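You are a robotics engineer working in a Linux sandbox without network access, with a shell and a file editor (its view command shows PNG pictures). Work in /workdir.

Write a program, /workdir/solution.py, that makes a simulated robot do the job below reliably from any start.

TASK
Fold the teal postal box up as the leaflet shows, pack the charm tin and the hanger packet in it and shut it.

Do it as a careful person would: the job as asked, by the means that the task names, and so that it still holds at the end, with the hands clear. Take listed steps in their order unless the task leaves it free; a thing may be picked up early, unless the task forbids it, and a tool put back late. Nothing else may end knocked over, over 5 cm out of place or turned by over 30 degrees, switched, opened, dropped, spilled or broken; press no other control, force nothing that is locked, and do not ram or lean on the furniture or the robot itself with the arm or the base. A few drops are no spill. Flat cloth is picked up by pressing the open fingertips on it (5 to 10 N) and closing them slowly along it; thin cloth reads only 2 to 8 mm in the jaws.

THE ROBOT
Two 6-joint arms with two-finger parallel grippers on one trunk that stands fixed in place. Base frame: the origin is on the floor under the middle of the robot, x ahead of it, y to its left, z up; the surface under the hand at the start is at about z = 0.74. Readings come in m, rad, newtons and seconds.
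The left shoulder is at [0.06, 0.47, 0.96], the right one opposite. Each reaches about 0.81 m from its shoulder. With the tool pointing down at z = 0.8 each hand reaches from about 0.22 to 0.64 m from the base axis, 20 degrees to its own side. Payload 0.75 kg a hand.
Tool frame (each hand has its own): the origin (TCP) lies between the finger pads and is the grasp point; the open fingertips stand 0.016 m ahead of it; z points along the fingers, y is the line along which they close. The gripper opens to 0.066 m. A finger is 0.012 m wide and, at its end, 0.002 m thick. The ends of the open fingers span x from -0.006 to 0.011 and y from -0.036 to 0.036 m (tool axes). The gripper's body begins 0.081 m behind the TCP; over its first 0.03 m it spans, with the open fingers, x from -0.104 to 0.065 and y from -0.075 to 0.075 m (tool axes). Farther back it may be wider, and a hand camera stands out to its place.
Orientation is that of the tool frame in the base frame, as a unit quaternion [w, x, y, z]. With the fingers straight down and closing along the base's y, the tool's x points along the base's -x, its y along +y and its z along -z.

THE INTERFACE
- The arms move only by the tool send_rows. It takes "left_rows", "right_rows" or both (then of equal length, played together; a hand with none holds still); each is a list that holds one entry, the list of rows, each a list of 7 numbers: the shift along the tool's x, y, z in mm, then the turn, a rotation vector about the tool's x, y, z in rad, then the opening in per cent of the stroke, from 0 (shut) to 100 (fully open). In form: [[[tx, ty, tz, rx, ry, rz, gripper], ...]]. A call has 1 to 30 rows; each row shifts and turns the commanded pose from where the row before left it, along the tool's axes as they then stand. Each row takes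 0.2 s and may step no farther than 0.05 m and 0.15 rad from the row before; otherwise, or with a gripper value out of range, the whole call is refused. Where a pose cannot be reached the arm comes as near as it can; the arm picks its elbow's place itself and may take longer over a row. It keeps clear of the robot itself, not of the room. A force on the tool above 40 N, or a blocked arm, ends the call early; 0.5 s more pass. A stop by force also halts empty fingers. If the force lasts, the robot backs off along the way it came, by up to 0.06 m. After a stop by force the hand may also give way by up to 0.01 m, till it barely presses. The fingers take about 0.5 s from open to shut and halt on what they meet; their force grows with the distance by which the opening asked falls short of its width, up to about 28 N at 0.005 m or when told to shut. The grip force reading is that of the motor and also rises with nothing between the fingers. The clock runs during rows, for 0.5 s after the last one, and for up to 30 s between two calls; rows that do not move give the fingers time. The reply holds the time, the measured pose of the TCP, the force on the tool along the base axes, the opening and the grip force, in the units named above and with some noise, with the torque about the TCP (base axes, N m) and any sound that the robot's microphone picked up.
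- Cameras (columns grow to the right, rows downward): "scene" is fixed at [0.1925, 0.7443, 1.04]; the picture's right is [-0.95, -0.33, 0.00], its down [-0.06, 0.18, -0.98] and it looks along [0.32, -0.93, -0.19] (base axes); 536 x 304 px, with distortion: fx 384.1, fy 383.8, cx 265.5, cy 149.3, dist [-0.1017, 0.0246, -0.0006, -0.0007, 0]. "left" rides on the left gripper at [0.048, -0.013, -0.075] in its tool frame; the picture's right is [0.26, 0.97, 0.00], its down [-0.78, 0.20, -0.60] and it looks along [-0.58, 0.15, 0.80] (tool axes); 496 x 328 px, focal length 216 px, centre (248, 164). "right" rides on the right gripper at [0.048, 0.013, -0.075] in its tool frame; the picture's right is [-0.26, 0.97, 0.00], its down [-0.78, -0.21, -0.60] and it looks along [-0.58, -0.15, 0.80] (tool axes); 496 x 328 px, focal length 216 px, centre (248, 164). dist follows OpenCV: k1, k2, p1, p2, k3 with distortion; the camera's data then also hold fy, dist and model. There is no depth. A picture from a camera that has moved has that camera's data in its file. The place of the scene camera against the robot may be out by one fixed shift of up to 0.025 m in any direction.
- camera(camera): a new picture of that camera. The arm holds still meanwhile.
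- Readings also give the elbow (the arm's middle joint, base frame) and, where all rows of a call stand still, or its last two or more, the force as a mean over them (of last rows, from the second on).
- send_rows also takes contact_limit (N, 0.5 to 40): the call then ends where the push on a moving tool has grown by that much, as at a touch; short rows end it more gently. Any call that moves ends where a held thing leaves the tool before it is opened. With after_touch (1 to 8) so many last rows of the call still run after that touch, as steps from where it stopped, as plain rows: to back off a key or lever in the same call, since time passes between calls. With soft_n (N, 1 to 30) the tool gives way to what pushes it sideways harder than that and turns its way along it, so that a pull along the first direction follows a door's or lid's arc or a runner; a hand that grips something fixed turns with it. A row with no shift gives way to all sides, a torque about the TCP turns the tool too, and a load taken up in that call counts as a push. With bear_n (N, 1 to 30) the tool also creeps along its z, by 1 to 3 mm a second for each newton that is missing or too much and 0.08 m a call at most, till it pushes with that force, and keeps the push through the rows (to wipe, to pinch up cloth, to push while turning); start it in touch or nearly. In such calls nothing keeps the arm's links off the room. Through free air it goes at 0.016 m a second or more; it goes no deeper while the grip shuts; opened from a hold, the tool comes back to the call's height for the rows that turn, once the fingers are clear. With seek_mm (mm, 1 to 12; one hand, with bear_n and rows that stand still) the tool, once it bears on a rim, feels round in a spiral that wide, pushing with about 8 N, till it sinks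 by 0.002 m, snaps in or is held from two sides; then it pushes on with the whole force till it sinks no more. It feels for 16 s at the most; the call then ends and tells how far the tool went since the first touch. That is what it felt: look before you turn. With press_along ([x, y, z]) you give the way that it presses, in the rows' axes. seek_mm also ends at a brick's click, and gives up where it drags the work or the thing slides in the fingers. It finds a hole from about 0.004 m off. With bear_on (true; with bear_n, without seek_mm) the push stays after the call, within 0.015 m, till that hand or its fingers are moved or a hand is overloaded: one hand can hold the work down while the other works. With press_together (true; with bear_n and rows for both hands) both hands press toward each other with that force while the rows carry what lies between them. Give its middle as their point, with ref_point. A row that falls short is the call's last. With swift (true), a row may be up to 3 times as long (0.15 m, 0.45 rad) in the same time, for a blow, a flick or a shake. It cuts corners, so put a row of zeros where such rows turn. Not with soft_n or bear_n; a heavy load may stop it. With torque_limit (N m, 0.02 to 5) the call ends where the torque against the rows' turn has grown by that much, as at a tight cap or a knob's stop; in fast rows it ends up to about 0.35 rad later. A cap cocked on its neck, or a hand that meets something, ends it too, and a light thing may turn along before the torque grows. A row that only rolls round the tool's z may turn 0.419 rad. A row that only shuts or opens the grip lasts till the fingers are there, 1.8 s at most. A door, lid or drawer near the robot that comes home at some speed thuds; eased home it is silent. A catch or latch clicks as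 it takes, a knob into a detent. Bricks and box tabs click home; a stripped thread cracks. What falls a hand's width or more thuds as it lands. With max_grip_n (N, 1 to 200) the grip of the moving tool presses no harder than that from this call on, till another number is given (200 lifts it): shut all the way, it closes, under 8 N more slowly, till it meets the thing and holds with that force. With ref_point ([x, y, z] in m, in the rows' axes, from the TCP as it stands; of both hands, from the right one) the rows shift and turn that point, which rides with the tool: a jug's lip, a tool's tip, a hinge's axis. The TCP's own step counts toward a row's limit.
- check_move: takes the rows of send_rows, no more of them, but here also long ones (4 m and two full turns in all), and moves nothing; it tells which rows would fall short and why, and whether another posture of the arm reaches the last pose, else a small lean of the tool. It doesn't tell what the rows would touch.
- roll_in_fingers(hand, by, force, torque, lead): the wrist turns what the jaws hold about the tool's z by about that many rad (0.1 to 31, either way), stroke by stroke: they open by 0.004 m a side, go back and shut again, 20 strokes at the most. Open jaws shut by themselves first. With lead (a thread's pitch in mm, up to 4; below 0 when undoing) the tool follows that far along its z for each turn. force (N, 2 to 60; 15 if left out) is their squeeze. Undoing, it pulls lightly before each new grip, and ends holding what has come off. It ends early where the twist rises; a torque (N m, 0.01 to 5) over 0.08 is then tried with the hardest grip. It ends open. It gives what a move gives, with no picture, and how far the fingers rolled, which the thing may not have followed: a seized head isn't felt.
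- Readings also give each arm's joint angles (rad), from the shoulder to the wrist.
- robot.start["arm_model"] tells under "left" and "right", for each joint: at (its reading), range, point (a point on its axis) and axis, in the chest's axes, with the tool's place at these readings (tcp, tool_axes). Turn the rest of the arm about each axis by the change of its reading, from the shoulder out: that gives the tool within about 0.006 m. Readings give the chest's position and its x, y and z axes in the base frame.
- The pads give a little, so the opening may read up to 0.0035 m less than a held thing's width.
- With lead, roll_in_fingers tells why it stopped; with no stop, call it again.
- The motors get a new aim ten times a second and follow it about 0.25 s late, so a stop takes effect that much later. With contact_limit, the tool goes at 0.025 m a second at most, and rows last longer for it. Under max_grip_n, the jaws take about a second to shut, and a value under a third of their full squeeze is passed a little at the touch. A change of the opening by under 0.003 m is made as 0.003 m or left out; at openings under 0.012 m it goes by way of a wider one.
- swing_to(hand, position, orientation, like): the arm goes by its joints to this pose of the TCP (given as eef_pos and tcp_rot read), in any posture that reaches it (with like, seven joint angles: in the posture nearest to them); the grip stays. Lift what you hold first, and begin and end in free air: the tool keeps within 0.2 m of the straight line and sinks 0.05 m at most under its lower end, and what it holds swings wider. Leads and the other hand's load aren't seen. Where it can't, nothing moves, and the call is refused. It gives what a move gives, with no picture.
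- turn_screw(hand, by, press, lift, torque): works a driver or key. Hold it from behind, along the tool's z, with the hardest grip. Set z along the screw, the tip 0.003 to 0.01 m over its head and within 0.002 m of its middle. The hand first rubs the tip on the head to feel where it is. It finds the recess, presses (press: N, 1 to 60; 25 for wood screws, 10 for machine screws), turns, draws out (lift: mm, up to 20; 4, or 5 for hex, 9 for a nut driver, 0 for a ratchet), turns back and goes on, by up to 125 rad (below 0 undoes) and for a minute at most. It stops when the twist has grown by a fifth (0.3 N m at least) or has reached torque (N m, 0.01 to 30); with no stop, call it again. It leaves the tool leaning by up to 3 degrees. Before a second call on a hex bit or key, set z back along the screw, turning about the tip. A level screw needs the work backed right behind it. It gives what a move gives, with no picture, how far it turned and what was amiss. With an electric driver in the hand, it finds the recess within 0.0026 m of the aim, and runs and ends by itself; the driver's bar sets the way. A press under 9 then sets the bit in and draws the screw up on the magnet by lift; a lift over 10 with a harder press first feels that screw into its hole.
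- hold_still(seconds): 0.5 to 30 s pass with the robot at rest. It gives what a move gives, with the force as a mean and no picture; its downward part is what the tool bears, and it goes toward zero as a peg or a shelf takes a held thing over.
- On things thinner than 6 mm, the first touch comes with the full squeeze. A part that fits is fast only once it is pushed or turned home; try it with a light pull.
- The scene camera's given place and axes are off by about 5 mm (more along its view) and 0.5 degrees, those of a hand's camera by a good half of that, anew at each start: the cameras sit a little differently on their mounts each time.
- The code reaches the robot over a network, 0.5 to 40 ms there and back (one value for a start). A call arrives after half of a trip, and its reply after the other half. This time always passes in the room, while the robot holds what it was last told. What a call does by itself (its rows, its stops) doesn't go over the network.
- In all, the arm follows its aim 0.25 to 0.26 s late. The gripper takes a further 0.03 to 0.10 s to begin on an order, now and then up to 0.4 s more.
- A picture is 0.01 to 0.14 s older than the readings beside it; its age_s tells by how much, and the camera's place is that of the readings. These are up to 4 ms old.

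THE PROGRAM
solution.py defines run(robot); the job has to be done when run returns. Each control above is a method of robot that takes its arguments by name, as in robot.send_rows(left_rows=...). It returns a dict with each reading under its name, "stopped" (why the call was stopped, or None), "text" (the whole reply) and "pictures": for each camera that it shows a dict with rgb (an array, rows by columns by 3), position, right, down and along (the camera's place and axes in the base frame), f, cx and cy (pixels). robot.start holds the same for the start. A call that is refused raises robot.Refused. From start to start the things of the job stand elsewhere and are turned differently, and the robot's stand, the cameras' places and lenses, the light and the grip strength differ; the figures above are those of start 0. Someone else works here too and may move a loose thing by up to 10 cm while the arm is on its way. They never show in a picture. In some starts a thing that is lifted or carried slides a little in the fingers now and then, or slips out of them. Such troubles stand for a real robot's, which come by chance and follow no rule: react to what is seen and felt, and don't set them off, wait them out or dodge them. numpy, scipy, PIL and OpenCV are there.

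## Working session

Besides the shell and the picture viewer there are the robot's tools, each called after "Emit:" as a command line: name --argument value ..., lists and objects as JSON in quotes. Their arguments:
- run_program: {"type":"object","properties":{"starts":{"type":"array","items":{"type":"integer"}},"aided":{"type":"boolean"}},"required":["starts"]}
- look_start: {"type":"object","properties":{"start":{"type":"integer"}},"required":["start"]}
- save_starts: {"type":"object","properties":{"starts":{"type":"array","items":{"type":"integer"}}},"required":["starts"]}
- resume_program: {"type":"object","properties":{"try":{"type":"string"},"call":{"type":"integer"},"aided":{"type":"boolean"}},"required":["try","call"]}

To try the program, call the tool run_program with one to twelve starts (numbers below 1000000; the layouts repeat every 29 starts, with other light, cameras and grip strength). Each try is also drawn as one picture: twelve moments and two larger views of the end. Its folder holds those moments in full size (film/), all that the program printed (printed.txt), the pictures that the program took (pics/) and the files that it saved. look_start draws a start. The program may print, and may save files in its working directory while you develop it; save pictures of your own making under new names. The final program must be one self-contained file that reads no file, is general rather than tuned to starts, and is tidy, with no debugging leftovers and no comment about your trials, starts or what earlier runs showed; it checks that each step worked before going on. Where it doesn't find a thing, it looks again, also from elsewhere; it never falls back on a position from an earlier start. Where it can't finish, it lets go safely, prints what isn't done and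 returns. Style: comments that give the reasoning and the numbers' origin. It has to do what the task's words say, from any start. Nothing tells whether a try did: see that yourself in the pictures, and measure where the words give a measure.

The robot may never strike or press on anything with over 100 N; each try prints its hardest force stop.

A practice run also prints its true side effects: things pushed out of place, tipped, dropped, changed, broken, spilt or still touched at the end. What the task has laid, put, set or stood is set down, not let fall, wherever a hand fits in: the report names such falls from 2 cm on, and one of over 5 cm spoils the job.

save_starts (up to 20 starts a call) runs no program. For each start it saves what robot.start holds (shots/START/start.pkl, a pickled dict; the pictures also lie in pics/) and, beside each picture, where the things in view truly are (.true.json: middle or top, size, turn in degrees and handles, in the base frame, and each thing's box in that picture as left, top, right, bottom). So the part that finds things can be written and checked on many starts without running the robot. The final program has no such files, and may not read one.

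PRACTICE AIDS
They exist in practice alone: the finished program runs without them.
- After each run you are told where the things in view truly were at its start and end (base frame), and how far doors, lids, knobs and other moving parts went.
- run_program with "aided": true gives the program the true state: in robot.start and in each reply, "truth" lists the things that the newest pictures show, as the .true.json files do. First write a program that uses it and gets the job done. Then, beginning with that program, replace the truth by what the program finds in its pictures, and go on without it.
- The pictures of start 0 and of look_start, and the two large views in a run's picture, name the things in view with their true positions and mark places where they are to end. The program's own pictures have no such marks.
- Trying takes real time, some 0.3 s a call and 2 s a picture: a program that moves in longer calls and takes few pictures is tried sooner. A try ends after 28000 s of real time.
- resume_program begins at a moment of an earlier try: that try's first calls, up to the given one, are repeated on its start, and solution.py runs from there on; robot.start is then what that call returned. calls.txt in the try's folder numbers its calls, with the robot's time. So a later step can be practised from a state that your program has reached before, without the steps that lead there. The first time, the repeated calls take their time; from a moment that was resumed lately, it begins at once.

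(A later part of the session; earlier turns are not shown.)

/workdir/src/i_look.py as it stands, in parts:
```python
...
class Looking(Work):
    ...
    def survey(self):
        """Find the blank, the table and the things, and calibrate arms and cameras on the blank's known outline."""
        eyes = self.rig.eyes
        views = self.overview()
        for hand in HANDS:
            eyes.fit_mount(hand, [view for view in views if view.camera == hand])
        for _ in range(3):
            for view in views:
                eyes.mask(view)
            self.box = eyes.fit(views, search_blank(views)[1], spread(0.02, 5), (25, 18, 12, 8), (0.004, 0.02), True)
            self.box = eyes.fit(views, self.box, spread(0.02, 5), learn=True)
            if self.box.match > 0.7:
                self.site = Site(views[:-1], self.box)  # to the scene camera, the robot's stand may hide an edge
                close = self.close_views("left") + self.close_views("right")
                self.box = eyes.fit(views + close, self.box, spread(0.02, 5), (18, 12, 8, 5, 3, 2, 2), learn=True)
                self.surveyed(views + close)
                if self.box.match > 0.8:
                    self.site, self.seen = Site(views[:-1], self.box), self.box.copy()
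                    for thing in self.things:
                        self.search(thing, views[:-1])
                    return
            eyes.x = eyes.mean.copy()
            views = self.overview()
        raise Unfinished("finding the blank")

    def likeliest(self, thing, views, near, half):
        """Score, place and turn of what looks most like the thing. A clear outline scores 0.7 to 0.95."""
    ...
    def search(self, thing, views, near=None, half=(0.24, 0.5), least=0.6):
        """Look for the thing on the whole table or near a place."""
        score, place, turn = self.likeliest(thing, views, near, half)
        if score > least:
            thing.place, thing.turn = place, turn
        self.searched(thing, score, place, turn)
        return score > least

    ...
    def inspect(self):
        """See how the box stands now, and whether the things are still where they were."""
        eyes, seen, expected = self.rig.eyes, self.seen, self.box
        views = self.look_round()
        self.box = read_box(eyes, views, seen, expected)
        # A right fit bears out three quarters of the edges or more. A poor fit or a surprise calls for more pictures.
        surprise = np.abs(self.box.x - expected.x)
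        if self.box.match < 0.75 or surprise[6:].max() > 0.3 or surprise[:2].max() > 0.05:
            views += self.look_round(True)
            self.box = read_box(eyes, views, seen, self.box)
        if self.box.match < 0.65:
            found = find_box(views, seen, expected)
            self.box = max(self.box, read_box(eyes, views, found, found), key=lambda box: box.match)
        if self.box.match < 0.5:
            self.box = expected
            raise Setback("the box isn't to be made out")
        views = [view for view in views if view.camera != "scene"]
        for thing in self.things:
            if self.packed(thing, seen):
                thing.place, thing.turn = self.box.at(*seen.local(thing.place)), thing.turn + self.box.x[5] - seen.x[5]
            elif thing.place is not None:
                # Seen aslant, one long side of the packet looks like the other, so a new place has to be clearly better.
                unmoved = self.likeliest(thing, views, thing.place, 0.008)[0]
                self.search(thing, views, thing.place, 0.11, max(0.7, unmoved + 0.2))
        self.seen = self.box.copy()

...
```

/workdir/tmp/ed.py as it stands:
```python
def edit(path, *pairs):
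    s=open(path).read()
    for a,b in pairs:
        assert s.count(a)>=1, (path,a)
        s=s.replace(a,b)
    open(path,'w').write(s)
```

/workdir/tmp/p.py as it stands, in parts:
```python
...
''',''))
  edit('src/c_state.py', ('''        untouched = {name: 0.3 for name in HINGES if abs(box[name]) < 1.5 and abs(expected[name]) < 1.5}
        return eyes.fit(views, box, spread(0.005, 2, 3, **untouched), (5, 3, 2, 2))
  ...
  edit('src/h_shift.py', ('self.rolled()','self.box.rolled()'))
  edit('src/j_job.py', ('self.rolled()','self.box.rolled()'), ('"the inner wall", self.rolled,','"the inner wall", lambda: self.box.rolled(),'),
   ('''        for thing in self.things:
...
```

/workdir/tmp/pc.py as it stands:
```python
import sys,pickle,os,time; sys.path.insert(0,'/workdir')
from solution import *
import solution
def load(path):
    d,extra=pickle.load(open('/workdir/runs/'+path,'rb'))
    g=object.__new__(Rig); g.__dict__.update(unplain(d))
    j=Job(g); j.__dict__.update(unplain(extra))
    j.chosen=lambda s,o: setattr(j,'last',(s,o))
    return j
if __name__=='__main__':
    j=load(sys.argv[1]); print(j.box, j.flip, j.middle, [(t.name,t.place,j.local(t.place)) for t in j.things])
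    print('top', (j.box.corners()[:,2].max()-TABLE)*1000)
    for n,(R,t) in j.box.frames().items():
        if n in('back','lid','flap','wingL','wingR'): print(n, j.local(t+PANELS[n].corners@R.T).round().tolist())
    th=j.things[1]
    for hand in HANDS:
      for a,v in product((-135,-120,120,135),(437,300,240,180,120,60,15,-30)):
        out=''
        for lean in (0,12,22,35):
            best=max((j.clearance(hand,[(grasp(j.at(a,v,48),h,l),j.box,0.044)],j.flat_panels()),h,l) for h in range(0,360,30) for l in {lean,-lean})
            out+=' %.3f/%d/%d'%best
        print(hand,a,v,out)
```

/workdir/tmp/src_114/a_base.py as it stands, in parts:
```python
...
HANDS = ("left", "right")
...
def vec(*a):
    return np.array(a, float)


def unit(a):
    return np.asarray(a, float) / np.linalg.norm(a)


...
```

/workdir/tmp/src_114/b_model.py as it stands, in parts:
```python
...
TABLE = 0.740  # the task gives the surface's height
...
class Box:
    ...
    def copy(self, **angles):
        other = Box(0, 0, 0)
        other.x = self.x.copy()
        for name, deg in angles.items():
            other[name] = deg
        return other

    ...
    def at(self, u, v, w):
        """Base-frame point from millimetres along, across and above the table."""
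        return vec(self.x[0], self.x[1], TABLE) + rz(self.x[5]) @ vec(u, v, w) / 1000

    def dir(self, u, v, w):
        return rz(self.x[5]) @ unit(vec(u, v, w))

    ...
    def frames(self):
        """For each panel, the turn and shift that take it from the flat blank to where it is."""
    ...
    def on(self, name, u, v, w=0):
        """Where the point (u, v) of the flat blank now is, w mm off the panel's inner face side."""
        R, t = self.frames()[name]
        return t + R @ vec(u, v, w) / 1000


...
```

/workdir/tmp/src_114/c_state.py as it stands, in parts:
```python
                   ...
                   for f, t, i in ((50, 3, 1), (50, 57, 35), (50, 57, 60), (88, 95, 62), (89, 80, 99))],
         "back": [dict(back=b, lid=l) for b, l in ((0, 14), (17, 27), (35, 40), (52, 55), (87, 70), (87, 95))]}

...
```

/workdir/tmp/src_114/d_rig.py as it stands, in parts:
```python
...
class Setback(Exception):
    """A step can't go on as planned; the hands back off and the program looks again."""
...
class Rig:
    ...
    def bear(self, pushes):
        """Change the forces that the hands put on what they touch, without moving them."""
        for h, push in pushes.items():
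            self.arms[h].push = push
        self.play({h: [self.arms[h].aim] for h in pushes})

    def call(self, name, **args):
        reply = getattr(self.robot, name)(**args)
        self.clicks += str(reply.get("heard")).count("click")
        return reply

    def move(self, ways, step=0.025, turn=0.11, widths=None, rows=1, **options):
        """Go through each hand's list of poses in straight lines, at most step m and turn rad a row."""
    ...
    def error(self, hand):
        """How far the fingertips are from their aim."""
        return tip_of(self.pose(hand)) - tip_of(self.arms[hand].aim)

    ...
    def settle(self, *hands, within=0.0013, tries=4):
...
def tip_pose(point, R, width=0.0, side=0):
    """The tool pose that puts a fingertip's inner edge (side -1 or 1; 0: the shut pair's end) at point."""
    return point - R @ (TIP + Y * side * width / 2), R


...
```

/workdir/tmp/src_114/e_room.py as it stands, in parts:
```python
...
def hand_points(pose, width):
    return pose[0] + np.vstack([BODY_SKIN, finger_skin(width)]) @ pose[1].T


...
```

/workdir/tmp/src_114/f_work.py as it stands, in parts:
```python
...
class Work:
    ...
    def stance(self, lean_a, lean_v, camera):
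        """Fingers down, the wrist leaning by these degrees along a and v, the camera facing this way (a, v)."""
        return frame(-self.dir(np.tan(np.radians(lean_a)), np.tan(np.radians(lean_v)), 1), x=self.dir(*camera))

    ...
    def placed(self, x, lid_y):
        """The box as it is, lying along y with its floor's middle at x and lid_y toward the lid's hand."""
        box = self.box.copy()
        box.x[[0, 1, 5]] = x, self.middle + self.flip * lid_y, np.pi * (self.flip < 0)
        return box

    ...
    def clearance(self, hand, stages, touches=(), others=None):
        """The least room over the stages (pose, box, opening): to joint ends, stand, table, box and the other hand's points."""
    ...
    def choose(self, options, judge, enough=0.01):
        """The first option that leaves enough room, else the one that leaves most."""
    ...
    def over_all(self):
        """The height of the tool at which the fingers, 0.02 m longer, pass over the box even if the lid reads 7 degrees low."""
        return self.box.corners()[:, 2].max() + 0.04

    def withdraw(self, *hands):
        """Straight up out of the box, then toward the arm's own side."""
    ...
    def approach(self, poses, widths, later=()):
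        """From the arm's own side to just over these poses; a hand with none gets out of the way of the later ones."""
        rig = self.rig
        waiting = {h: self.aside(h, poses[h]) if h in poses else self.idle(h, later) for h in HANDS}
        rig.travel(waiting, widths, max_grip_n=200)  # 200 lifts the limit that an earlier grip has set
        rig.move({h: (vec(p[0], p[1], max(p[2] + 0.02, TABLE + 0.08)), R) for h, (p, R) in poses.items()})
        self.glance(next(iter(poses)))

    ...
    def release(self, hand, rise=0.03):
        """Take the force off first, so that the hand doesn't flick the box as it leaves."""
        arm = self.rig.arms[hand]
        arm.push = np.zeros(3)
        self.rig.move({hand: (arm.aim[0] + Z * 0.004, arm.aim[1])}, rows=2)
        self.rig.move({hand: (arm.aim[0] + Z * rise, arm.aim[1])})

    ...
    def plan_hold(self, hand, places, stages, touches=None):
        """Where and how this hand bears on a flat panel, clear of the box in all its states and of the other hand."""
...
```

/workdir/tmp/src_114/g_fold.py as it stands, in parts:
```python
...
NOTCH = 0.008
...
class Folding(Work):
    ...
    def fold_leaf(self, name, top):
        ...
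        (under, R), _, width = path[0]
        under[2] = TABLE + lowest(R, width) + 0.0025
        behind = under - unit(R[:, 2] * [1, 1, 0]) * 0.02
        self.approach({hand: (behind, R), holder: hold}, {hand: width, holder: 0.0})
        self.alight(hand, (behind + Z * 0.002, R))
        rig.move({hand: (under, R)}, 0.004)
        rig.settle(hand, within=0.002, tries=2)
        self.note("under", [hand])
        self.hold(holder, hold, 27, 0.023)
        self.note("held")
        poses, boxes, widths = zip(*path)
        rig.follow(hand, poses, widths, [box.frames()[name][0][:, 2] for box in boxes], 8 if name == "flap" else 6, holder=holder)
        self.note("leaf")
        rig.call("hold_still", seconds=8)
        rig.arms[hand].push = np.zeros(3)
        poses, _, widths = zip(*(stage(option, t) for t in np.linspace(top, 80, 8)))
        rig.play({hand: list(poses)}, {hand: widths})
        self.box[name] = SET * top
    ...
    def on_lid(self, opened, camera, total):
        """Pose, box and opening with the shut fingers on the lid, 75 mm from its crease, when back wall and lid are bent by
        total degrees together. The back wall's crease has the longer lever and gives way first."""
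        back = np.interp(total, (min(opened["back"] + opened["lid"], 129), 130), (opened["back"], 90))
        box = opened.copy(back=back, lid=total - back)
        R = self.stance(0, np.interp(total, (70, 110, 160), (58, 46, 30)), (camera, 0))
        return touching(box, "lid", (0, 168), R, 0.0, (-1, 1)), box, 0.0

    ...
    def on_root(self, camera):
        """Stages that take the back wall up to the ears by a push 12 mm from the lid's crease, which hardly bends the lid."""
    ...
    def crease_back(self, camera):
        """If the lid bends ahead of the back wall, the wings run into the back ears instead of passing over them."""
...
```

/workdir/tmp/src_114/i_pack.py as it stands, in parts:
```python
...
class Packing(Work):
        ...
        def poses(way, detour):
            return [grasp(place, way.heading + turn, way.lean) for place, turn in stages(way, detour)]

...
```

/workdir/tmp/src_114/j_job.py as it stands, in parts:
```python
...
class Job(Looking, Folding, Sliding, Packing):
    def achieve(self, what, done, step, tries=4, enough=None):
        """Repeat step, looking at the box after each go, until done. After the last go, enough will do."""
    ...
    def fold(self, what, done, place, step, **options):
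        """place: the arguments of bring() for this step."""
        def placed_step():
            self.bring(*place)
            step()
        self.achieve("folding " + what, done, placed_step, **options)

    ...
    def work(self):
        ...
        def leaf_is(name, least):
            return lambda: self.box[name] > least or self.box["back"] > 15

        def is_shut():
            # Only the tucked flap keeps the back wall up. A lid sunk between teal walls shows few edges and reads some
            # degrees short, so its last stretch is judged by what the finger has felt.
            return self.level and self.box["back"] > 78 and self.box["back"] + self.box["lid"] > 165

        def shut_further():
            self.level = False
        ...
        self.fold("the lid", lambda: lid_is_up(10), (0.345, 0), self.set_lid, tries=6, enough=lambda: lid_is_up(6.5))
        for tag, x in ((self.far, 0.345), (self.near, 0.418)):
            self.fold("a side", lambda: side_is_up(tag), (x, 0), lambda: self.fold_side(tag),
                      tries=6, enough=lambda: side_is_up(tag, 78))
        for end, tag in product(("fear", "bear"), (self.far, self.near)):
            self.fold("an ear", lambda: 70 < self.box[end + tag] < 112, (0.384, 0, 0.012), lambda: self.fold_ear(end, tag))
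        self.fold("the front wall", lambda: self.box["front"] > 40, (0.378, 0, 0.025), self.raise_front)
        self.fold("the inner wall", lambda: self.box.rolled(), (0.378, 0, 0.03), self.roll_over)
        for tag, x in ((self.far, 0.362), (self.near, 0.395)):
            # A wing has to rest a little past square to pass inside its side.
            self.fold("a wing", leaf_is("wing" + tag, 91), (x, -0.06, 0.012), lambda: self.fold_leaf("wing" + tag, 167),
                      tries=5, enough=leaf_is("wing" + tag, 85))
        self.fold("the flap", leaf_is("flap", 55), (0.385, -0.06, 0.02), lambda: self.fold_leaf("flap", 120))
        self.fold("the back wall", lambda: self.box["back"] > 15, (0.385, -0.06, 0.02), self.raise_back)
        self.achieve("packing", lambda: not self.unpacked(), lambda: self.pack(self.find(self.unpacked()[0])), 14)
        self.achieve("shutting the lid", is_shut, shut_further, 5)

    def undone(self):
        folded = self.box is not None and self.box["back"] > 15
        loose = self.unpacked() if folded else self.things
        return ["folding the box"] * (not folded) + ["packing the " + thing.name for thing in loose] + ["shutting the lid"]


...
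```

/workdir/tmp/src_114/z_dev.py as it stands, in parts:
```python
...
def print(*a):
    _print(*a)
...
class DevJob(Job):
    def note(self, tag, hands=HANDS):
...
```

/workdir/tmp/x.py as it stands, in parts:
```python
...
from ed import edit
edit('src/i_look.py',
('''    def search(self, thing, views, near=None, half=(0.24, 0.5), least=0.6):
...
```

```bash
cd /workdir && sed -n '/def raise_back/,/def press_home/p' src/g_fold.py; cat tmp/ed.py
```

```text
    def raise_back(self, top=50):
        """Raise the back wall by the lid. From 50 degrees it springs back to 20, which leaves the tray open from above and
        the lid high enough for the hand that shuts it."""
        rig, hand, holder = self.rig, self.lid_hand, self.front_hand

        def stage(camera, angle):
            box = self.box.copy(back=angle, lid=np.interp(angle, (0, 6, 12, 25), (self.box["lid"], 21, 30, 38)))
            R = self.stance(0, np.interp(angle, (12, 45), (55, 38)), (camera, 0))
            width = np.interp(angle, (0, 45), (STROKE, 0.055))
            return touching(box, "lid", (0, np.interp(angle, (0, 20), (176, 168))), R, width, self.rear_finger(R)), box, width

        angles = np.r_[0, 3, 6, 9, np.linspace(12, top, 8)]
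        camera = self.choose((-1, 1), lambda c: self.clearance(hand, [stage(c, t) for t in angles[::2]], ("lid", "flap")))
        path = [stage(camera, t) for t in angles]
        hold = self.plan_hold(holder, [(0, 5), (0, -5)], path[::3] + path[-1:])
        (under, R), _, width = path[0]
        under[2] = TABLE + lowest(R, width) + 0.0025
        behind = under + self.dir(0, 1) * 0.025
        self.approach({hand: (behind, R), holder: hold}, {hand: width, holder: 0.0})
        self.hold(holder, hold, 18)
        self.alight(hand, (behind + Z * 0.002, R))
        rig.move({hand: (under, R)}, 0.004)
        poses, boxes, widths = zip(*path)
        rig.follow(hand, poses, widths, [box.frames()["lid"][0][:, 2] for box in boxes], 2)
        rig.call("hold_still", seconds=6)
        rig.arms[hand].push = np.zeros(3)
        p, R = poses[-1]
        rig.move({hand: (p + self.dir(0, 1) * 0.11, R)}, 0.012)
        self.box["back"], self.box["lid"] = 18, 26
        self.withdraw(*HANDS)

    def on_lid(self, opened, camera, total):
        """Pose, box and opening with the shut fingers on the lid, 75 mm from its crease, when back wall and lid are bent by
        total degrees together. The back wall's crease has the longer lever and gives way first."""
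        back = np.interp(total, (min(opened["back"] + opened["lid"], 129), 130), (opened["back"], 90))
        box = opened.copy(back=back, lid=total - back)
        R = self.stance(0, np.interp(total, (70, 110, 160), (58, 46, 30)), (camera, 0))
        return touching(box, "lid", (0, 168), R, 0.0, (-1, 1)), box, 0.0

    def push_lid(self, opened, camera, totals, force, most=24):
        poses, boxes, widths = zip(*(self.on_lid(opened, camera, total) for total in totals))
        return self.rig.follow(self.lid_hand, poses, widths, [box.frames()["lid"][0][:, 2] for box in boxes], force, most)

    def on_root(self, camera):
        """Stages that take the back wall up to the ears by a push 12 mm from the lid's crease, which hardly bends the lid."""
        first, stages = self.box["back"], []
        for angle in np.linspace(first, 88, 13):
            box = self.box.copy(back=angle, lid=np.interp(angle, (first, 88), (self.box["lid"], max(self.box["lid"], 44))))
            point = 0, np.interp(angle, (20, 35), (123, 105))
            stages.append((touching(box, "lid", point, self.stance(0, 50, (camera, 0)), 0.0, (-1, 1)), box, 0.0))
        return stages

    def crease_back(self, camera):
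        """If the lid bends ahead of the back wall, the wings run into the back ears instead of passing over them."""
        rig, hand = self.rig, self.lid_hand
        poses, boxes, widths = zip(*self.on_root(camera))
        rig.move({hand: poses[0]}, 0.012)
        rig.follow(hand, poses, widths, [box.frames()["lid"][0][:, 2] for box in boxes], 2, 12)
        self.note("root")
        rig.call("hold_still", seconds=5)
        rig.arms[hand].push = np.zeros(3)
        rig.move({hand: (poses[-1][0] + self.dir(0, 1) * 0.07, poses[-1][1])}, 0.008)
        self.box["back"] = 50

    def shut(self):
        """The lid's hand pushes the lid over while the other one holds the front wall. The flap has to stay sprung, since its
        rubbing on the inner wall is what keeps the box shut; so a finger's back then guides it in like a shoehorn."""
        rig, hand, holder = self.rig, self.lid_hand, self.front_hand
        opened, inward = self.box.copy(back=max(self.box["back"], 50)), self.dir(0, 1)
        first = opened["back"] + opened["lid"]

        def stage(camera, total):
            return self.on_lid(opened, camera, total)

        def nest(option):
            """One fingertip on the front wall's top, the other against its outer face."""
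            return tip_pose(self.at(0, -55.5, 39), self.stance(0, -option[0], (option[1], 0)))

        totals = np.linspace(first, 145, 17)
        camera = self.choose((-1, 1), lambda c: self.clearance(
            hand, self.on_root(c)[::4] + [stage(c, t) for t in np.linspace(first, 180, 7)], ("back", "lid", "flap")))
        path = [stage(camera, t) for t in totals]
        others = cKDTree(np.vstack([hand_points(pose, 0.0) for pose, _, _ in path[::3]]))
        option = self.choose(product((45, 50), (-1, 1)), lambda o: self.clearance(
            holder, [(nest(o), box, NOTCH) for _, box, _ in path[::4]], ("front", "top", "inner"), others))

        def horn(v, w, lean, width=0.03):
            """The inner finger's tip at (v, w); the outer finger is outside the front wall."""
            R = self.stance(0, -lean, (option[1], 0))
            return tip_pose(self.at(0, v, w), R, width, *self.rear_finger(R))

        def give_up(why, *back_through):
            rig.arms[hand].push = np.zeros(3)
            rig.move({hand: [stage(camera, t)[0] for t in back_through]}, 0.006)
            raise Setback(why)

        def together(pose, horn_force, total, force):
            lid, box, _ = stage(camera, total)
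            rig.arms[holder].push = inward * horn_force
            rig.arms[hand].push = box.frames()["lid"][0][:, 2] * force - inward * horn_force / 2
            rig.move({holder: pose, hand: lid}, 0.003)
            self.note("tuck", [holder, hand])

        start, (p, R) = path[0][0], nest(option)
        behind = self.on_lid(self.box, camera, self.box["back"] + self.box["lid"])[0]
        behind = behind[0] + inward * 0.055, behind[1]
        self.approach({hand: behind, holder: (p, R)}, {hand: 0.0, holder: NOTCH})
        rig.move({hand: behind, holder: (p + Z * 0.012, R)}, 0.012)
        rig.settle(holder, hand)
        rig.move({holder: (p - Z * 0.003, R)}, 0.003)
        rig.bear({holder: -Z * 16})
        rig.bear({holder: -Z * 18 + inward * 4})
        self.note("nest")
        if rig.error(holder)[2] < -0.002:
            raise Setback("the fingers have slipped off the front wall")
        self.crease_back(camera)
        rig.move({hand: [(start[0] + inward * 0.025, start[1]), start]}, 0.012)
        force = self.push_lid(opened, camera, totals, 2)
        self.box["back"], self.box["lid"] = 52, 40
        self.note("half")
        rig.bear({holder: np.zeros(3)})
        rig.move({holder: [(p - R[:, 2] * 0.015, R), horn(-64, 62, 28)]}, 0.008, widths={holder: 0.03})
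        rig.settle(holder, tries=2)
        self.note("over")
        if np.linalg.norm(rig.error(hand)) > 0.01:
            # The lid has met something, and the box has slid off under that push now that it isn't held.
            give_up("the lid catches on the box", 130, 110, 90)
        # The finger bends the flap in, dips behind the inner wall (v = -47, w = 40) and lies back to let the lid's edge by.
        together(horn(-52, 54, 27), 1, 145, force)
        together(horn(-39, 46, 26), 4, 145, force)
        together(horn(-38, 30, 35), 2, 154, force + 2)
        together(horn(-40, 31, 44), 0, 160, force + 4)
        force = self.push_lid(opened, camera, (162, 165, 168), force + 4)
        self.note("in", [holder, hand])
        if rig.error(hand)[2] > 0.006:
            # With the flap's end still over the rim, it would follow the finger out and be pressed flat.
            give_up("the flap doesn't slide in", 150, 130, 110, 90)
        # The finger leaves along its own back, so that its pad lifts off the rim instead of dragging the box along, and
        # the jaws open, so that the wall can't cant between them.
        rig.bear({hand: -Z * min(force, 4)})
        for v, w, width in ((-42, 37, 0.034), (-45, 44, 0.04), (-49, 52, 0.046)):
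            rig.move({holder: horn(v, w, 44, width)}, 0.003, widths={holder: width})
            self.note("out", [holder, hand])
        rig.move({holder: horn(-78, 82, 44, width)}, 0.012)
        self.note("off", [holder, hand])
        self.press_home(camera, (174, 178, 181))

    def press_home(self, camera, totals):
def edit(path, *pairs):
    s=open(path).read()
    for a,b in pairs:
        assert s.count(a)>=1, (path,a)
        s=s.replace(a,b)
    open(path,'w').write(s)
```

```bash
cd /workdir && python3 - <<'E'
import sys; sys.path.insert(0,'tmp')
from ed import edit
edit('src/g_fold.py',
('''    def raise_back(self, top=50):
        """Raise the back wall by the lid. From 50 degrees it springs back to 20, which leaves the tray open from above and
        the lid high enough for the hand that shuts it."""
''','''    def overhang(self):
        """By how much the flap lengthens the lid."""
        return 0.03 * max(0, np.cos(np.radians(self.box["flap"])))

    def lift_lid(self, top=50):
        """Lift the lid by its end. The back wall springs back from 50 degrees to 20, which leaves the tray open from above
        and the lid high enough for the hand to get behind it."""
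'''),
("behind = under + self.dir(0, 1) * 0.025","behind = under + self.dir(0, 1) * (0.018 + self.overhang())"),
('''            point = 0, np.interp(angle, (20, 35), (123, 105))
''','''            # While the lid is low, the gripper's body has to stay behind its end.
            point = 0, np.interp(angle, (20, 35), (123, 105)) + np.interp(angle, (35, 55), (700, 0)) * self.overhang() * (self.box["flap"] < 30)
'''),
('''        rig.move({hand: (poses[-1][0] + self.dir(0, 1) * 0.07, poses[-1][1])}, 0.008)
        self.box["back"] = 50
''','''        rig.move({hand: (poses[-1][0] + self.dir(0, 1) * (0.06 + self.overhang()), poses[-1][1])}, 0.008)
        self.box["back"] = 50

    def brace(self, camera, path):
        """Bring the lid's hand behind the lid. The lid is to swing over the floor on this path, so the other hand holds the box
        by the front wall: one fingertip on its top, one against its outer face. Returns that hand's pose and camera side."""
        rig, hand, holder, inward = self.rig, self.lid_hand, self.front_hand, self.dir(0, 1)

        def nest(option):
            return tip_pose(self.at(0, -55.5, 39), self.stance(0, -option[0], (option[1], 0)))

        others = cKDTree(np.vstack([hand_points(pose, 0.0) for pose, _, _ in path[::3]]))
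        option = self.choose(product((45, 50), (-1, 1)), lambda o: self.clearance(
            holder, [(nest(o), box, NOTCH) for _, box, _ in path[::4]], ("front", "top", "inner"), others))
        p, R = nest(option)
        behind = self.on_lid(self.box, camera, self.box["back"] + self.box["lid"])[0]
        behind = behind[0] + inward * (0.045 + self.overhang()), behind[1]
        self.approach({hand: behind, holder: (p, R)}, {hand: 0.0, holder: NOTCH})
        rig.move({hand: behind, holder: (p + Z * 0.012, R)}, 0.012)
        rig.settle(holder, hand)
        rig.move({holder: (p - Z * 0.003, R)}, 0.003)
        rig.bear({holder: -Z * 16})
        rig.bear({holder: -Z * 18 + inward * 4})
        self.note("nest")
        if rig.error(holder)[2] < -0.002:
            raise Setback("the fingers have slipped off the front wall")
        return p, R, option[1]

    def raise_back(self):
        """Stand the back wall against the ears. It springs back to 50 degrees, with the lid about upright."""
        rig, hand, holder = self.rig, self.lid_hand, self.front_hand
        camera = self.choose((-1, 1), lambda c: self.clearance(hand, self.on_root(c)[::2], ("back", "lid", "flap")))
        p, R, _ = self.brace(camera, self.on_root(camera))
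        self.crease_back(camera)
        rig.bear({holder: np.zeros(3)})
        rig.move({holder: (p - R[:, 2] * 0.015, R)}, 0.008)
        self.withdraw(*HANDS)

    def lay_back(self):
        """Open the lid out again. In the air it gives way to any push on a wing, and the hands can't reach past it into the
        tray. It is drawn down by its end; that leaves it arched, so it is then pressed flat near its root."""
        rig, hand, holder = self.rig, self.lid_hand, self.front_hand

        def stage(option, share):
            box = self.box.copy(back=self.box["back"] * share, lid=self.box["lid"] * share)
            return tip_pose(box.on("lid", 0, 186, 8), self.stance(0, option[0], (option[1], 0))), box, 0.0

        option = self.choose(product((10, 20, 0), (-1, 1)), lambda o: self.clearance(
            hand, [stage(o, share) for share in np.linspace(1, 0, 5)], ("lid", "flap")))
        path = [stage(option, share) for share in np.linspace(1, 0, 13)]
        (p, R), box, _ = path[0]
        entry, root = p + box.frames()["lid"][0][:, 2] * 0.022, tip_pose(self.at(0, 112, 2.8), R)
        hold = self.plan_hold(holder, [(0, 5), (0, -5)], [((entry, R), box, 0.0), (root, path[-1][1], 0.0)] + path[::3])
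        self.approach({hand: (vec(*entry[:2], self.over_all() - 0.02), R), holder: hold}, {hand: 0.0, holder: 0.0})
        self.hold(holder, hold, 18)
        rig.move({hand: (entry, R)}, 0.012)
        self.note("entry")
        rig.move({hand: [pose for pose, _, _ in path]}, 0.012)
        self.note("down")
        rig.move({hand: (path[-1][0][0] + Z * 0.05, R)}, 0.012)
        self.note("up")
        self.hold(hand, root, 14, 0.045)
        self.note("flat")
        rig.call("hold_still", seconds=6)
        self.release(hand)
        self.box["back"], self.box["lid"] = 10, 4
        self.withdraw(*HANDS)
'''),
('''        def nest(option):
            """One fingertip on the front wall's top, the other against its outer face."""
            return tip_pose(self.at(0, -55.5, 39), self.stance(0, -option[0], (option[1], 0)))

        totals''','''        totals'''),
('''        others = cKDTree(np.vstack([hand_points(pose, 0.0) for pose, _, _ in path[::3]]))
        option = self.choose(product((45, 50), (-1, 1)), lambda o: self.clearance(
            holder, [(nest(o), box, NOTCH) for _, box, _ in path[::4]], ("front", "top", "inner"), others))

        def horn(''','''        start, (p, R, facing) = path[0][0], self.brace(camera, path)

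        def horn('''),
("R = self.stance(0, -lean, (option[1], 0))\n            return tip_pose(self.at(0, v, w)","R = self.stance(0, -lean, (facing, 0))\n            return tip_pose(self.at(0, v, w)"),
('''        start, (p, R) = path[0][0], nest(option)
        behind = self.on_lid(self.box, camera, self.box["back"] + self.box["lid"])[0]
        behind = behind[0] + inward * 0.055, behind[1]
        self.approach({hand: behind, holder: (p, R)}, {hand: 0.0, holder: NOTCH})
        rig.move({hand: behind, holder: (p + Z * 0.012, R)}, 0.012)
        rig.settle(holder, hand)
        rig.move({holder: (p - Z * 0.003, R)}, 0.003)
        rig.bear({holder: -Z * 16})
        rig.bear({holder: -Z * 18 + inward * 4})
        self.note("nest")
        if rig.error(holder)[2] < -0.002:
            raise Setback("the fingers have slipped off the front wall")
        self.crease_back(camera)
        rig.move({hand: [(start''','''        self.crease_back(camera)
        rig.move({hand: [(start'''),
)
edit('src/j_job.py',
('''            return lambda: self.box[name] > least or self.box["back"] > 15
''','''            return lambda: self.box[name] > least

        def lid_slope():
            return self.box["back"] + self.box["lid"]

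        def later():
            return max(self.box["wingL"], self.box["wingR"]) > 45  # DEV
'''),
('''        for tag, x in ((self.far, 0.362), (self.near, 0.395)):
''','''        self.fold("the back wall", lambda: lid_slope() > 36 or later(), (0.385, -0.06, 0.02), self.lift_lid)
        self.fold("the back wall", lambda: self.box["back"] > 40 or later(), (0.385, -0.06, 0.025), self.raise_back)
        self.fold("the lid open", lambda: lid_slope() < 24 or later(), (0.385, -0.06, 0.04), self.lay_back)
        for tag, x in ((self.far, 0.362), (self.near, 0.395)):
'''),
('''self.fold("the back wall", lambda: self.box["back"] > 15, (0.385, -0.06, 0.02), self.raise_back)
        self.achieve("packing"''','''self.fold("the back wall", lambda: lid_slope() > 36, (0.385, -0.06, 0.02), self.lift_lid)
        self.achieve("packing"'''),
('''self.box is not None and self.box["back"] > 15''','''self.box is not None and self.box["flap"] > 55'''))
E
sh tmp/rs.sh 2 9 113_start60 407
cat > tmp/dry.py <<'E'
import sys; sys.path.insert(0,'/workdir/tmp')
from pc import *
class Halt(Exception): pass
for ck in sys.argv[1:]:
  for name,state in (('lift_lid',{}),('raise_back',dict(back=18,lid=26)),('lay_back',dict(back=50,lid=30))):
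    for dx,dy in ((0,0),(0.02,0.03),(-0.02,-0.03)):
        j=load(ck); j.things=[]; j.box=j.placed(0.385+dx,-0.06+dy).copy(**state); out=[]
        j.chosen=lambda s,o: out.append('%s %.3f'%(o,s))
        def halt(*a,**k): raise Halt
        j.approach=halt
        try: getattr(j,name)()
        except Halt: pass
        except Setback as e: out.append('FAIL')
        print(name,j.middle,dx,dy,out)
E
python3 tmp/dry.py 113_start60/ck_407.pkl
```

```text
lift_lid 0.0 0 0 ['-1 0.028', '((0, 5), 25, 0, 180) 0.009']
lift_lid 0.0 0.02 0.03 ['-1 0.028', '((0, 5), 25, 0, 180) 0.009']
lift_lid 0.0 -0.02 -0.03 ['-1 0.028', '((0, 5), 25, 0, 180) 0.009']
raise_back 0.0 0 0 ['1 0.001', '(45, -1) 0.023']
raise_back 0.0 0.02 0.03 ['1 0.001', '(45, -1) 0.023']
raise_back 0.0 -0.02 -0.03 ['1 0.001', '(45, -1) 0.023']
lay_back 0.0 0 0 ['(10, -1) 0.042', '((0, 5), 25, 0, -90) 0.006']
lay_back 0.0 0.02 0.03 ['(10, -1) 0.042', '((0, 5), 25, 0, -90) 0.006']
lay_back 0.0 -0.02 -0.03 ['(10, -1) 0.042', '((0, 5), 25, 0, -90) 0.006']
```

Emit:
resume_program --try "113_start60" --call 407 --aided true

```text
start 60: the program ran to its end; ended at 1036 s after 259 calls; force stops 0; side effects: none; picture: runs/115_start60/film.png
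truly, at the start (base frame, m): teal postal box middle [0.399, 0.024, 0.741], turned -123.0 degrees; charm tin middle [0.493, 0.212, 0.748], turned -138.0 degrees; teal postal box inside top [0.4, 0.023, 0.743], turned -123.0 degrees; hanger packet middle [0.531, -0.323, 0.748], turned 20.0 degrees; teal postal box right lid wing middle [0.472, -0.128, 0.741], turned to 0.0 degrees (shut 90.0, open 0.0); teal postal box right back ear middle [0.407, -0.097, 0.741], turned to 0.0 degrees (shut 90.0, open 0.0); teal postal box right side middle [0.346, -0.057, 0.741], turned to 0.0 degrees (shut 90.0, open 0.0); teal postal box wall top middle [0.318, 0.077, 0.741], turned to -0.0 degrees (shut 90.0, open 0.0); teal postal box inner wall middle [0.299, 0.089, 0.741], turned to 0.0 degrees (shut 90.0, open 0.0); teal postal box front wall middle [0.337, 0.064, 0.741], turned to -0.0 degrees (shut 90.0, open 0.0); teal postal box left front ear middle [0.389, 0.145, 0.741], turned to -0.0 degrees (shut 90.0, open 0.0); teal postal box lid middle [0.518, -0.055, 0.741], turned to -0.0 degrees (shut 90.0, open 0.0); teal postal box back wall middle [0.46, -0.017, 0.741], turned to -0.0 degrees (shut 90.0, open 0.0); teal postal box lid flap middle [0.571, -0.09, 0.741], turned to 0.0 degrees (shut 90.0, open 0.0); teal postal box left side middle [0.451, 0.104, 0.741], turned to 0.0 degrees (shut 90.0, open 0.0); teal postal box right front ear middle [0.283, -0.015, 0.741], turned to -0.0 degrees (shut 90.0, open 0.0)
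truly, at the end (base frame, m): teal postal box middle [0.397, 0.064, 0.741], turned 177.0 degrees; charm tin middle [0.493, 0.212, 0.748], turned -138.0 degrees; teal postal box inside top [0.397, 0.062, 0.743], turned 177.0 degrees; hanger packet middle [0.531, -0.323, 0.748], turned 20.0 degrees; teal postal box lid flap middle [0.388, -0.135, 0.789], turned to 0.8 degrees (shut 90.0, open 0.0); teal postal box wall top middle [0.399, 0.115, 0.781], turned to 78.6 degrees (shut 90.0, open 0.0); teal postal box inner wall middle [0.399, 0.111, 0.763], turned to 100.1 degrees (shut 90.0, open 0.0); teal postal box front wall middle [0.399, 0.118, 0.761], turned to 89.4 degrees (shut 90.0, open 0.0); teal postal box left lid wing middle [0.46, -0.075, 0.78], turned to 100.0 degrees (shut 90.0, open 0.0); teal postal box right side middle [0.321, 0.067, 0.761], turned to 90.9 degrees (shut 90.0, open 0.0); teal postal box lid middle [0.39, -0.075, 0.767], turned to 7.3 degrees (shut 90.0, open 0.0); teal postal box right back ear middle [0.34, 0.015, 0.76], turned to 89.2 degrees (shut 90.0, open 0.0); teal postal box right lid wing middle [0.321, -0.069, 0.78], turned to 101.3 degrees (shut 90.0, open 0.0); teal postal box left side middle [0.473, 0.06, 0.761], turned to 90.5 degrees (shut 90.0, open 0.0); teal postal box left back ear middle [0.448, 0.01, 0.761], turned to 88.8 degrees (shut 90.0, open 0.0); teal postal box back wall middle [0.393, -0.01, 0.746], turned to 12.5 degrees (shut 90.0, open 0.0)
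truly, parts that move: teal postal box right lid wing turns from 90 (shut) to 0 (open) degrees: 0 at the start, 0 to 169.6 on the way, 101.3 at the end; teal postal box right back ear turns from 90 (shut) to 0 (open) degrees: 0 at the start, -75.5 to 152.4 on the way, 89.2 at the end; teal postal box right side turns from 90 (shut) to 0 (open) degrees: 0 at the start, 0 to 159.5 on the way, 90.9 at the end; teal postal box wall top turns from 90 (shut) to 0 (open) degrees: -0 at the start, -0 to 94.8 on the way, 78.6 at the end; teal postal box inner wall turns from 90 (shut) to 0 (open) degrees: 0 at the start, 0 to 108.4 on the way, 100.1 at the end; teal postal box front wall turns from 90 (shut) to 0 (open) degrees: -0 at the start, -0 to 90.9 on the way, 89.4 at the end; teal postal box left front ear turns from 90 (shut) to 0 (open) degrees: -0 at the start, -67.1 to 149.4 on the way, 89.5 at the end; teal postal box lid turns from 90 (shut) to 0 (open) degrees: -0 at the start, -0 to 52.3 on the way, 7.3 at the end
UNFINISHED dev limit
```

```bash
cd /workdir; cat runs/115_start60/log.txt | cut -c1-230
```

```text
== folding the back wall #407
== sliding the box into reach #407
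  chose (('front', (0, -76, 3.3)), 0, 'left', -1) 0.023
  inspect #421 (0.386 0.060 180)  | m0.93 [0.4 0. ] 0.1 
  chose -1 0.028
  chose ((0, 5), 25, 0, 180) 0.009
     k26 #439 e[ 2.  -1.7  0. ] push[ 0. -1.  1.] w66/65 (0.385 0.062 180) back=4 lid=24 
     k29 #443 e[ 0.1 -1.1 -1.7] push[ 0. -1.  1.] w63/62 back=12 lid=39 
     k32 #447 e[ 0.5  0.1 -1.9] push[ 0. -1.  0.] w58/58 back=25 lid=47 
     k35 #451 e[ 0.4 -0.3 -2.3] push[ 0. -1.  0.] w55/55 back=38 lid=52 
  inspect #459 (0.382 0.065 180) back=18 lid=27  | m0.89 [0.6 0.7] 0.2 
== folding the back wall #459
  chose 1 0.001
  chose (45, -1) 0.023
nest   #469 F [  0.3 -53.7  38.6] e[0.3 1.8 2.6] F[  1   4 -21] L [  0.6 224.3  61.6] e[ 0.7 -0.4  1.2] F[ 0  0 -1] 
     k38 #474 e[-0.2 -0.9  0.3] push[ 0. -1.  1.] w0/0 back=25 lid=36 
     k41 #478 e[-3.2  2.3  0.6] push[ 0. -2.  0.] w0/0 front=91 back=41 lid=41 
     k44 #482 e[-1.2  0.3  0.6] push[ 0. -3. -1.] w0/0 back=63 
     k47 #486 e[-0.4 -0.   0.2] push[ 0. -3. -2.] w0/0 back=83 lid=40 
root   #488 F [  0.3 -53.5  38.6] e[0.3 2.  2.6] F[  1   4 -21] L [ 0.2 49.3 50.3] e[0.2 0.6 0.2] F[ 1 -5 -4] back=89 bearR=89 
  charm tin #498 0.80 [492. 213.] 0 err [-1.  1.] 42 z0.748
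  hanger packet #498 0.62 [ 534.  -322.5] 24 err [3.  0.5] 20 z0.748
  inspect #498 (0.385 0.064 180) front=89 back=46 lid=27  | m0.82 [-0.5 -1.6] 0.3 
== folding the lid open #498
  chose (10, -1) 0.044
  chose ((0, 5), 25, 0, -90) 0.006
entry  #509 F [0.8 4.6 3.4] e[ 0.8 -0.4 -0. ] F[  0   0 -18] L [ -1.   77.8 126.2] e[-0.9 -0.4 -1. ] F[0 1 1] (0.384 0.066 179) 
down   #511 F [0.4 3.8 3.4] e[ 0.4 -1.2  0. ] F[  1   2 -19] L [ -1.5 184.7   8.1] e[-1.5 -1.3 -1.3] F[-1  2  3] back=0 lid=3 
up     #513 F [0.3 3.7 3.3] e[ 0.3 -1.3 -0.1] F[  1   2 -19] L [  0.4 186.6  57.5] e[ 0.4  0.6 -1.9] F[-2  1  3] back=11 lid=12 
flat   #520 F [0.4 2.9 3.1] e[ 0.4 -2.1 -0.3] F[  1   3 -20] L [ -2.3 113.2   2.8] e[-2.3  1.2  0.2] F[  3  -4 -18] back=-0 lid=0 
  hanger packet #528 0.74 [ 522.  -289.5] 24 err [-9.  33.5] 20 z0.748
  inspect #528 (0.380 0.071 180) back=9 lid=7  | m0.91 [ 0.6 -0.2] 0.3 
== folding a wing #528
== sliding the box into reach #528
  chose (('front', (0, -76, 3.3)), 0, 'left', -1) 0.023
  inspect #542 (0.361 0.061 180) back=11  | m0.90 [-0.1 -0.7] -0.1 
  chose (20, -1) 0.013
  chose (((5.0), 120), 35, 0, 0) 0.008
under  #552 L [ 94.4 140.8  33.9] e[ 0.4 -0.3  1.4] F[ 1 -1 -1] 
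held   #559 F [  3.9 114.9   6. ] e[-1.1 -5.1 -0.5] F[  7  13 -36] L [ 93.6 139.4  32.2] e[-0.4 -1.7 -0.3] F[-1  2  2] (0.358 0.063 180) wingL=15 tilt17
     k50 #562 e[-3.3  0.8 -0.7] push[ 3. -0.  5.] w66/66 (0.356 0.064 -180) wingL=24 tilt18
     k53 #566 e[-2.  -0.6  2.9] push[ 7. -0.  5.] w56/56 wingL=50 tilt18
     k56 #570 e[ 1.2 -3.2  5.1] push[ 7. -0.  2.] w38/38 wingL=75 tilt18
     k59 #574 e[ 1.4  0.7 -2. ] push[ 4. -0. -0.] w20/20 wingL=98 tilt18
     k62 #578 e[ 0.7  1.1 -1.7] push[ 3. -0. -2.] w2/3 wingL=120 tilt18
     k65 #582 e[-0.8  1.8 -2.2] push[ 2. -0. -2.] w0/0 wingL=139 tilt18
     k68 #586 e[ 0.   2.5 -1.2] push[ 1. -0. -2.] w0/0 wingL=160 tilt18
leaf   #588 F [  3.9 113.4   5.4] e[-1.1 -6.6 -1.1] F[  8  16 -38] L [ 48.1 153.8  11. ] e[ 0.6  2.3 -0.2] F[ 1 -3 -4] wingL=165 tilt18
  inspect #597 (0.356 0.066 -179) wingL=100  | m0.83 [-0.2 -0.2] 0.4 
== folding a wing #597
== sliding the box into reach #597
  chose (('front', (0, -76, 3.3)), 0, 'left', -1) 0.023
  inspect #611 (0.394 0.058 180) back=12  | m0.89 [0. 0.] 0.1 wingL~106
  chose (20, -1) 0.013
  chose (((-5.0), 120), 35, 0, 0) 0.007
under  #620 L [-94.1 141.2  33.1] e[0.3 0.1 0.6] F[ 1 -1 -1] 
held   #627 F [ -7.9 115.7   6.2] e[-2.9 -4.3 -0.3] F[  8  14 -37] L [-96.5 139.2  31.1] e[-2.2 -1.9 -1.4] F[-2  5  5] (0.393 0.060 179) wingR=13 tilt18
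     k71 #631 e[-1.2  1.4 -3.4] push[-4. -0.  7.] w66/66 wingR=20 tilt20
     k74 #635 e[-8.5  0.8  3. ] push[-6. -0.  4.] w56/56 (0.395 0.061 178) wingR=70 tilt20
     k77 #639 e[-0.   0.4 -1.6] push[-3. -0.  1.] w38/38 wingR=72 tilt20
     k80 #643 e[-1.3  0.1 -1.3] push[-3. -0. -0.] w20/20 (0.397 0.063 177) wingR=102 tilt19
     k83 #647 e[ 1.5 -3.1 -2.5] push[-2. -0. -1.] w3/3 wingR=122 tilt19
     k86 #651 e[ 3.5 -3.6 -2.9] push[-2. -0. -3.] w0/0 wingR=141 tilt19
     k89 #655 e[ 2.4 -1.5 -2.2] push[-1. -0. -2.] w0/0 wingR=162 tilt19
leaf   #657 F [ -8.2 111.9   5.4] e[-3.2 -8.1 -1.1] F[ 12  22 -42] L [-54.4 148.5   9. ] e[-2.6 -1.4 -2.2] F[-1  4  4] wingR=169 tilt19
  inspect #666 wingR=101  | m0.80 [-0.3  0.1] 0.8 wingL~106
== folding the flap #666
== moving the charm tin aside #666
!! UNFINISHED dev limit
```

```bash
cd /workdir && cat tmp/vv.py; ls runs/115_start60/v05[12]*; python3 tmp/vv.py 115_start60 496 497 526 527
```

```text
"""vv.py run n1 n2 ... [-c cols] [-s scale] [-crop x0 y0 x1 y1] [-m] [-g gamma]: montage of saved views (with -m the model drawn)"""
import sys,pickle; sys.path.insert(0,'/workdir')
from solution import *
import glob
a=sys.argv[1:]
def opt(k,n,d):
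    if k in a:
        i=a.index(k);v=[float(x) for x in a[i+1:i+1+n]];del a[i:i+1+n];return v if n!=1 else v[0]
    return d
cols=int(opt('-c',1,2));sc=opt('-s',1,1.3);crop=opt('-crop',4,None);m=opt('-m',0,None) is not None;gm=opt('-g',1,0.7)
d=glob.glob('/workdir/runs/%03d_*'%int(a[0]))[0] if a[0].isdigit() else '/workdir/runs/'+a[0]
ims=[]
for n in a[1:]:
    cam,pic,rd,ex,tb=pickle.load(open(d+'/v%04d.pkl'%int(n),'rb'))[:5]
    v=View(cam,pic,rd);E=Eyes();E.x=ex;E.place(v);b=None
    if m and tb is not None: b=Box(0,0,0);b.x=tb
    im=draw(v,b,sc,gamma=gm)
    if crop: im=im[int(crop[1]*sc):int(crop[3]*sc),int(crop[0]*sc):int(crop[2]*sc)].copy()
    cv2.putText(im,n+cam[0],(3,14),0,0.5,(0,255,255),1);ims.append(im)
H=max(i.shape[0] for i in ims);W=max(i.shape[1] for i in ims)
out=np.zeros((H*((len(ims)+cols-1)//cols),W*min(cols,len(ims)),3),'u1')
for k,i in enumerate(ims): out[k//cols*H:,k%cols*W:][:i.shape[0],:i.shape[1]]=i
cv2.imwrite('/workdir/tmp/m.png',out)
runs/115_start60/v0511.pkl
runs/115_start60/v0513.pkl
runs/115_start60/v0520.pkl
runs/115_start60/v0526.pkl
runs/115_start60/v0527.pkl
runs/115_start60/v0528.pkl
```

View /workdir/tmp/m.png

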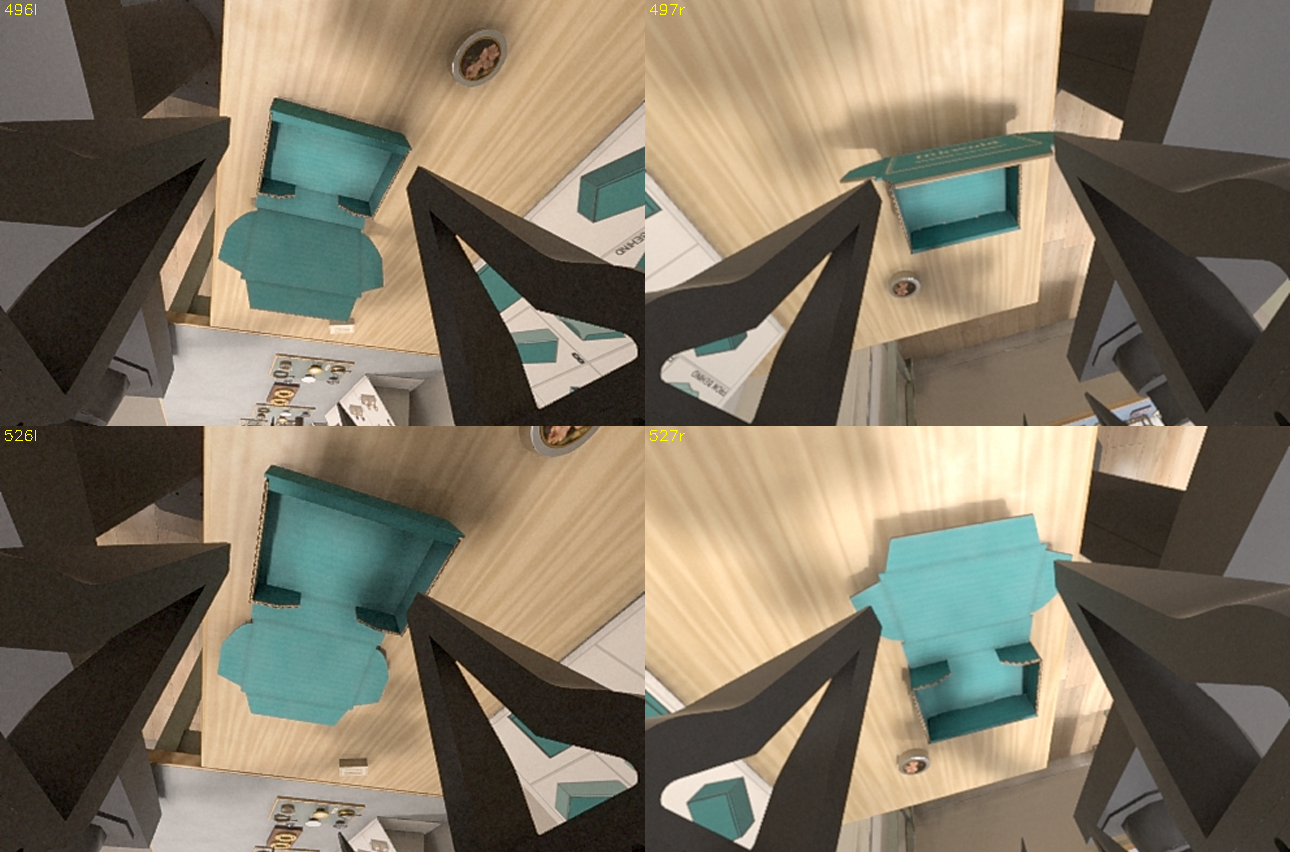

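```bash
cd /workdir && python3 - <<'E'
import sys; sys.path.insert(0,'tmp')
from ed import edit
edit('src/i_look.py',
('''        views = [view for view in views if view.camera != "scene"]
        for thing in self.things:
''','''        for thing in self.things:
'''),
('''                # Seen aslant, one long side of the packet looks like the other, so a new place has to be clearly better.
                unmoved = self.likeliest(thing, views, thing.place, 0.008)[0]
                self.search(thing, views, thing.place, 0.11, max(0.7, unmoved + 0.2))
''','''                # Seen from 25 degrees over the table, the packet's side looks just like its top. So only steeper views
                # count, and a new place has to be clearly better than the old one.
                steep = [view for view in views if view.camera != "scene" and unit(view.t - thing.place)[2] > 0.5]
                if steep:
                    unmoved = self.likeliest(thing, steep, thing.place, 0.008)[0]
                    self.search(thing, steep, thing.place, 0.11, max(0.7, unmoved + 0.2))
'''))
edit('src/g_fold.py',
('''    def overhang(self):
        """By how much the flap lengthens the lid."""
        return 0.03 * max(0, np.cos(np.radians(self.box["flap"])))
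''','''    def overhang(self):
        """By how much the flap, 30 mm long, juts beyond the lid's end."""
        return 0.03 * max(0, np.cos(np.radians(self.box["flap"])))
'''),
('''            # While the lid is low, the gripper's body has to stay behind its end.
            point = 0, np.interp(angle, (20, 35), (123, 105)) + np.interp(angle, (35, 55), (700, 0)) * self.overhang() * (self.box["flap"] < 30)
''','''            # While the lid is low, the gripper's body has to stay behind its end, and so behind a flap that is still flat.
            point = 0, np.interp(angle, *(((20, 35), (123, 105)) if box["flap"] > 30 else ((20, 55), (144, 105))))
'''),
('''        """Open the lid out again. In the air it gives way to any push on a wing, and the hands can't reach past it into the
        tray. It is drawn down by its end; that leaves it arched, so it is then pressed flat near its root."""
''','''        """Draw the lid back down onto the table. In the air it gives way to any push on a wing, and its hand can't reach past
        it into the tray. Back wall and lid then rest at about 10 degrees each."""
'''),
('''            return tip_pose(box.on("lid", 0, 186, 8), self.stance(0, option[0], (option[1], 0))), box, 0.0
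''','''            return tip_pose(box.on("lid", 0, 186, 2 + 6 * share), self.stance(0, option[0], (option[1], 0))), box, 0.0
'''),
('''        entry, root = p + box.frames()["lid"][0][:, 2] * 0.022, tip_pose(self.at(0, 112, 2.8), R)
        hold = self.plan_hold(holder, [(0, 5), (0, -5)], [((entry, R), box, 0.0), (root, path[-1][1], 0.0)] + path[::3])
''','''        entry = p + box.frames()["lid"][0][:, 2] * 0.022
        hold = self.plan_hold(holder, [(0, 5), (0, -5)], [((entry, R), box, 0.0)] + path[::3])
'''),
('''        rig.move({hand: (entry, R)}, 0.012)
        self.note("entry")
        rig.move({hand: [pose for pose, _, _ in path]}, 0.012)
        self.note("down")
        rig.move({hand: (path[-1][0][0] + Z * 0.05, R)}, 0.012)
        self.note("up")
        self.hold(hand, root, 14, 0.045)
        self.note("flat")
        rig.call("hold_still", seconds=6)
        self.release(hand)
        self.box["back"], self.box["lid"] = 10, 4
''','''        rig.move({hand: [(entry, R)] + [pose for pose, _, _ in path]}, 0.012)
        rig.bear({hand: -Z * 5})
        self.note("down")
        rig.call("hold_still", seconds=10)
        self.release(hand, 0.05)
        self.box["back"], self.box["lid"] = 10, 8
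'''),
('''        self.hold(holder, hold, 27, 0.023)
''','''        self.hold(holder, hold, 27, self.box.on("lid", 0, 150)[2] - TABLE + 0.008)
'''),
('''        self.box["back"] = 50

''','''        self.box["back"] = 47

'''),
('''It springs back to 50 degrees, with the lid about upright.''','''It springs back to 47 degrees, which leaves the lid nearly upright.'''))
edit('src/c_state.py',('((0, 14), (17, 27), (35, 40), (52, 55), (87, 70), (87, 95))','((0, 14), (10, 8), (17, 27), (47, 27), (35, 40), (52, 55), (87, 70), (87, 95))'))
E
grep -n "RESTS = " -A3 src/c_state.py; sh tmp/rs.sh 2 30 113_start60 407
```

```text
29:RESTS = {"front": [dict(front=f, top=t, inner=i)
30-                   for f, t, i in ((50, 3, 1), (50, 57, 35), (50, 57, 60), (88, 95, 62), (89, 80, 99))],
31-         "back": [dict(back=b, lid=l) for b, l in ((0, 14), (10, 8), (17, 27), (47, 27), (35, 40), (52, 55), (87, 70), (87, 95))]}
32-
```

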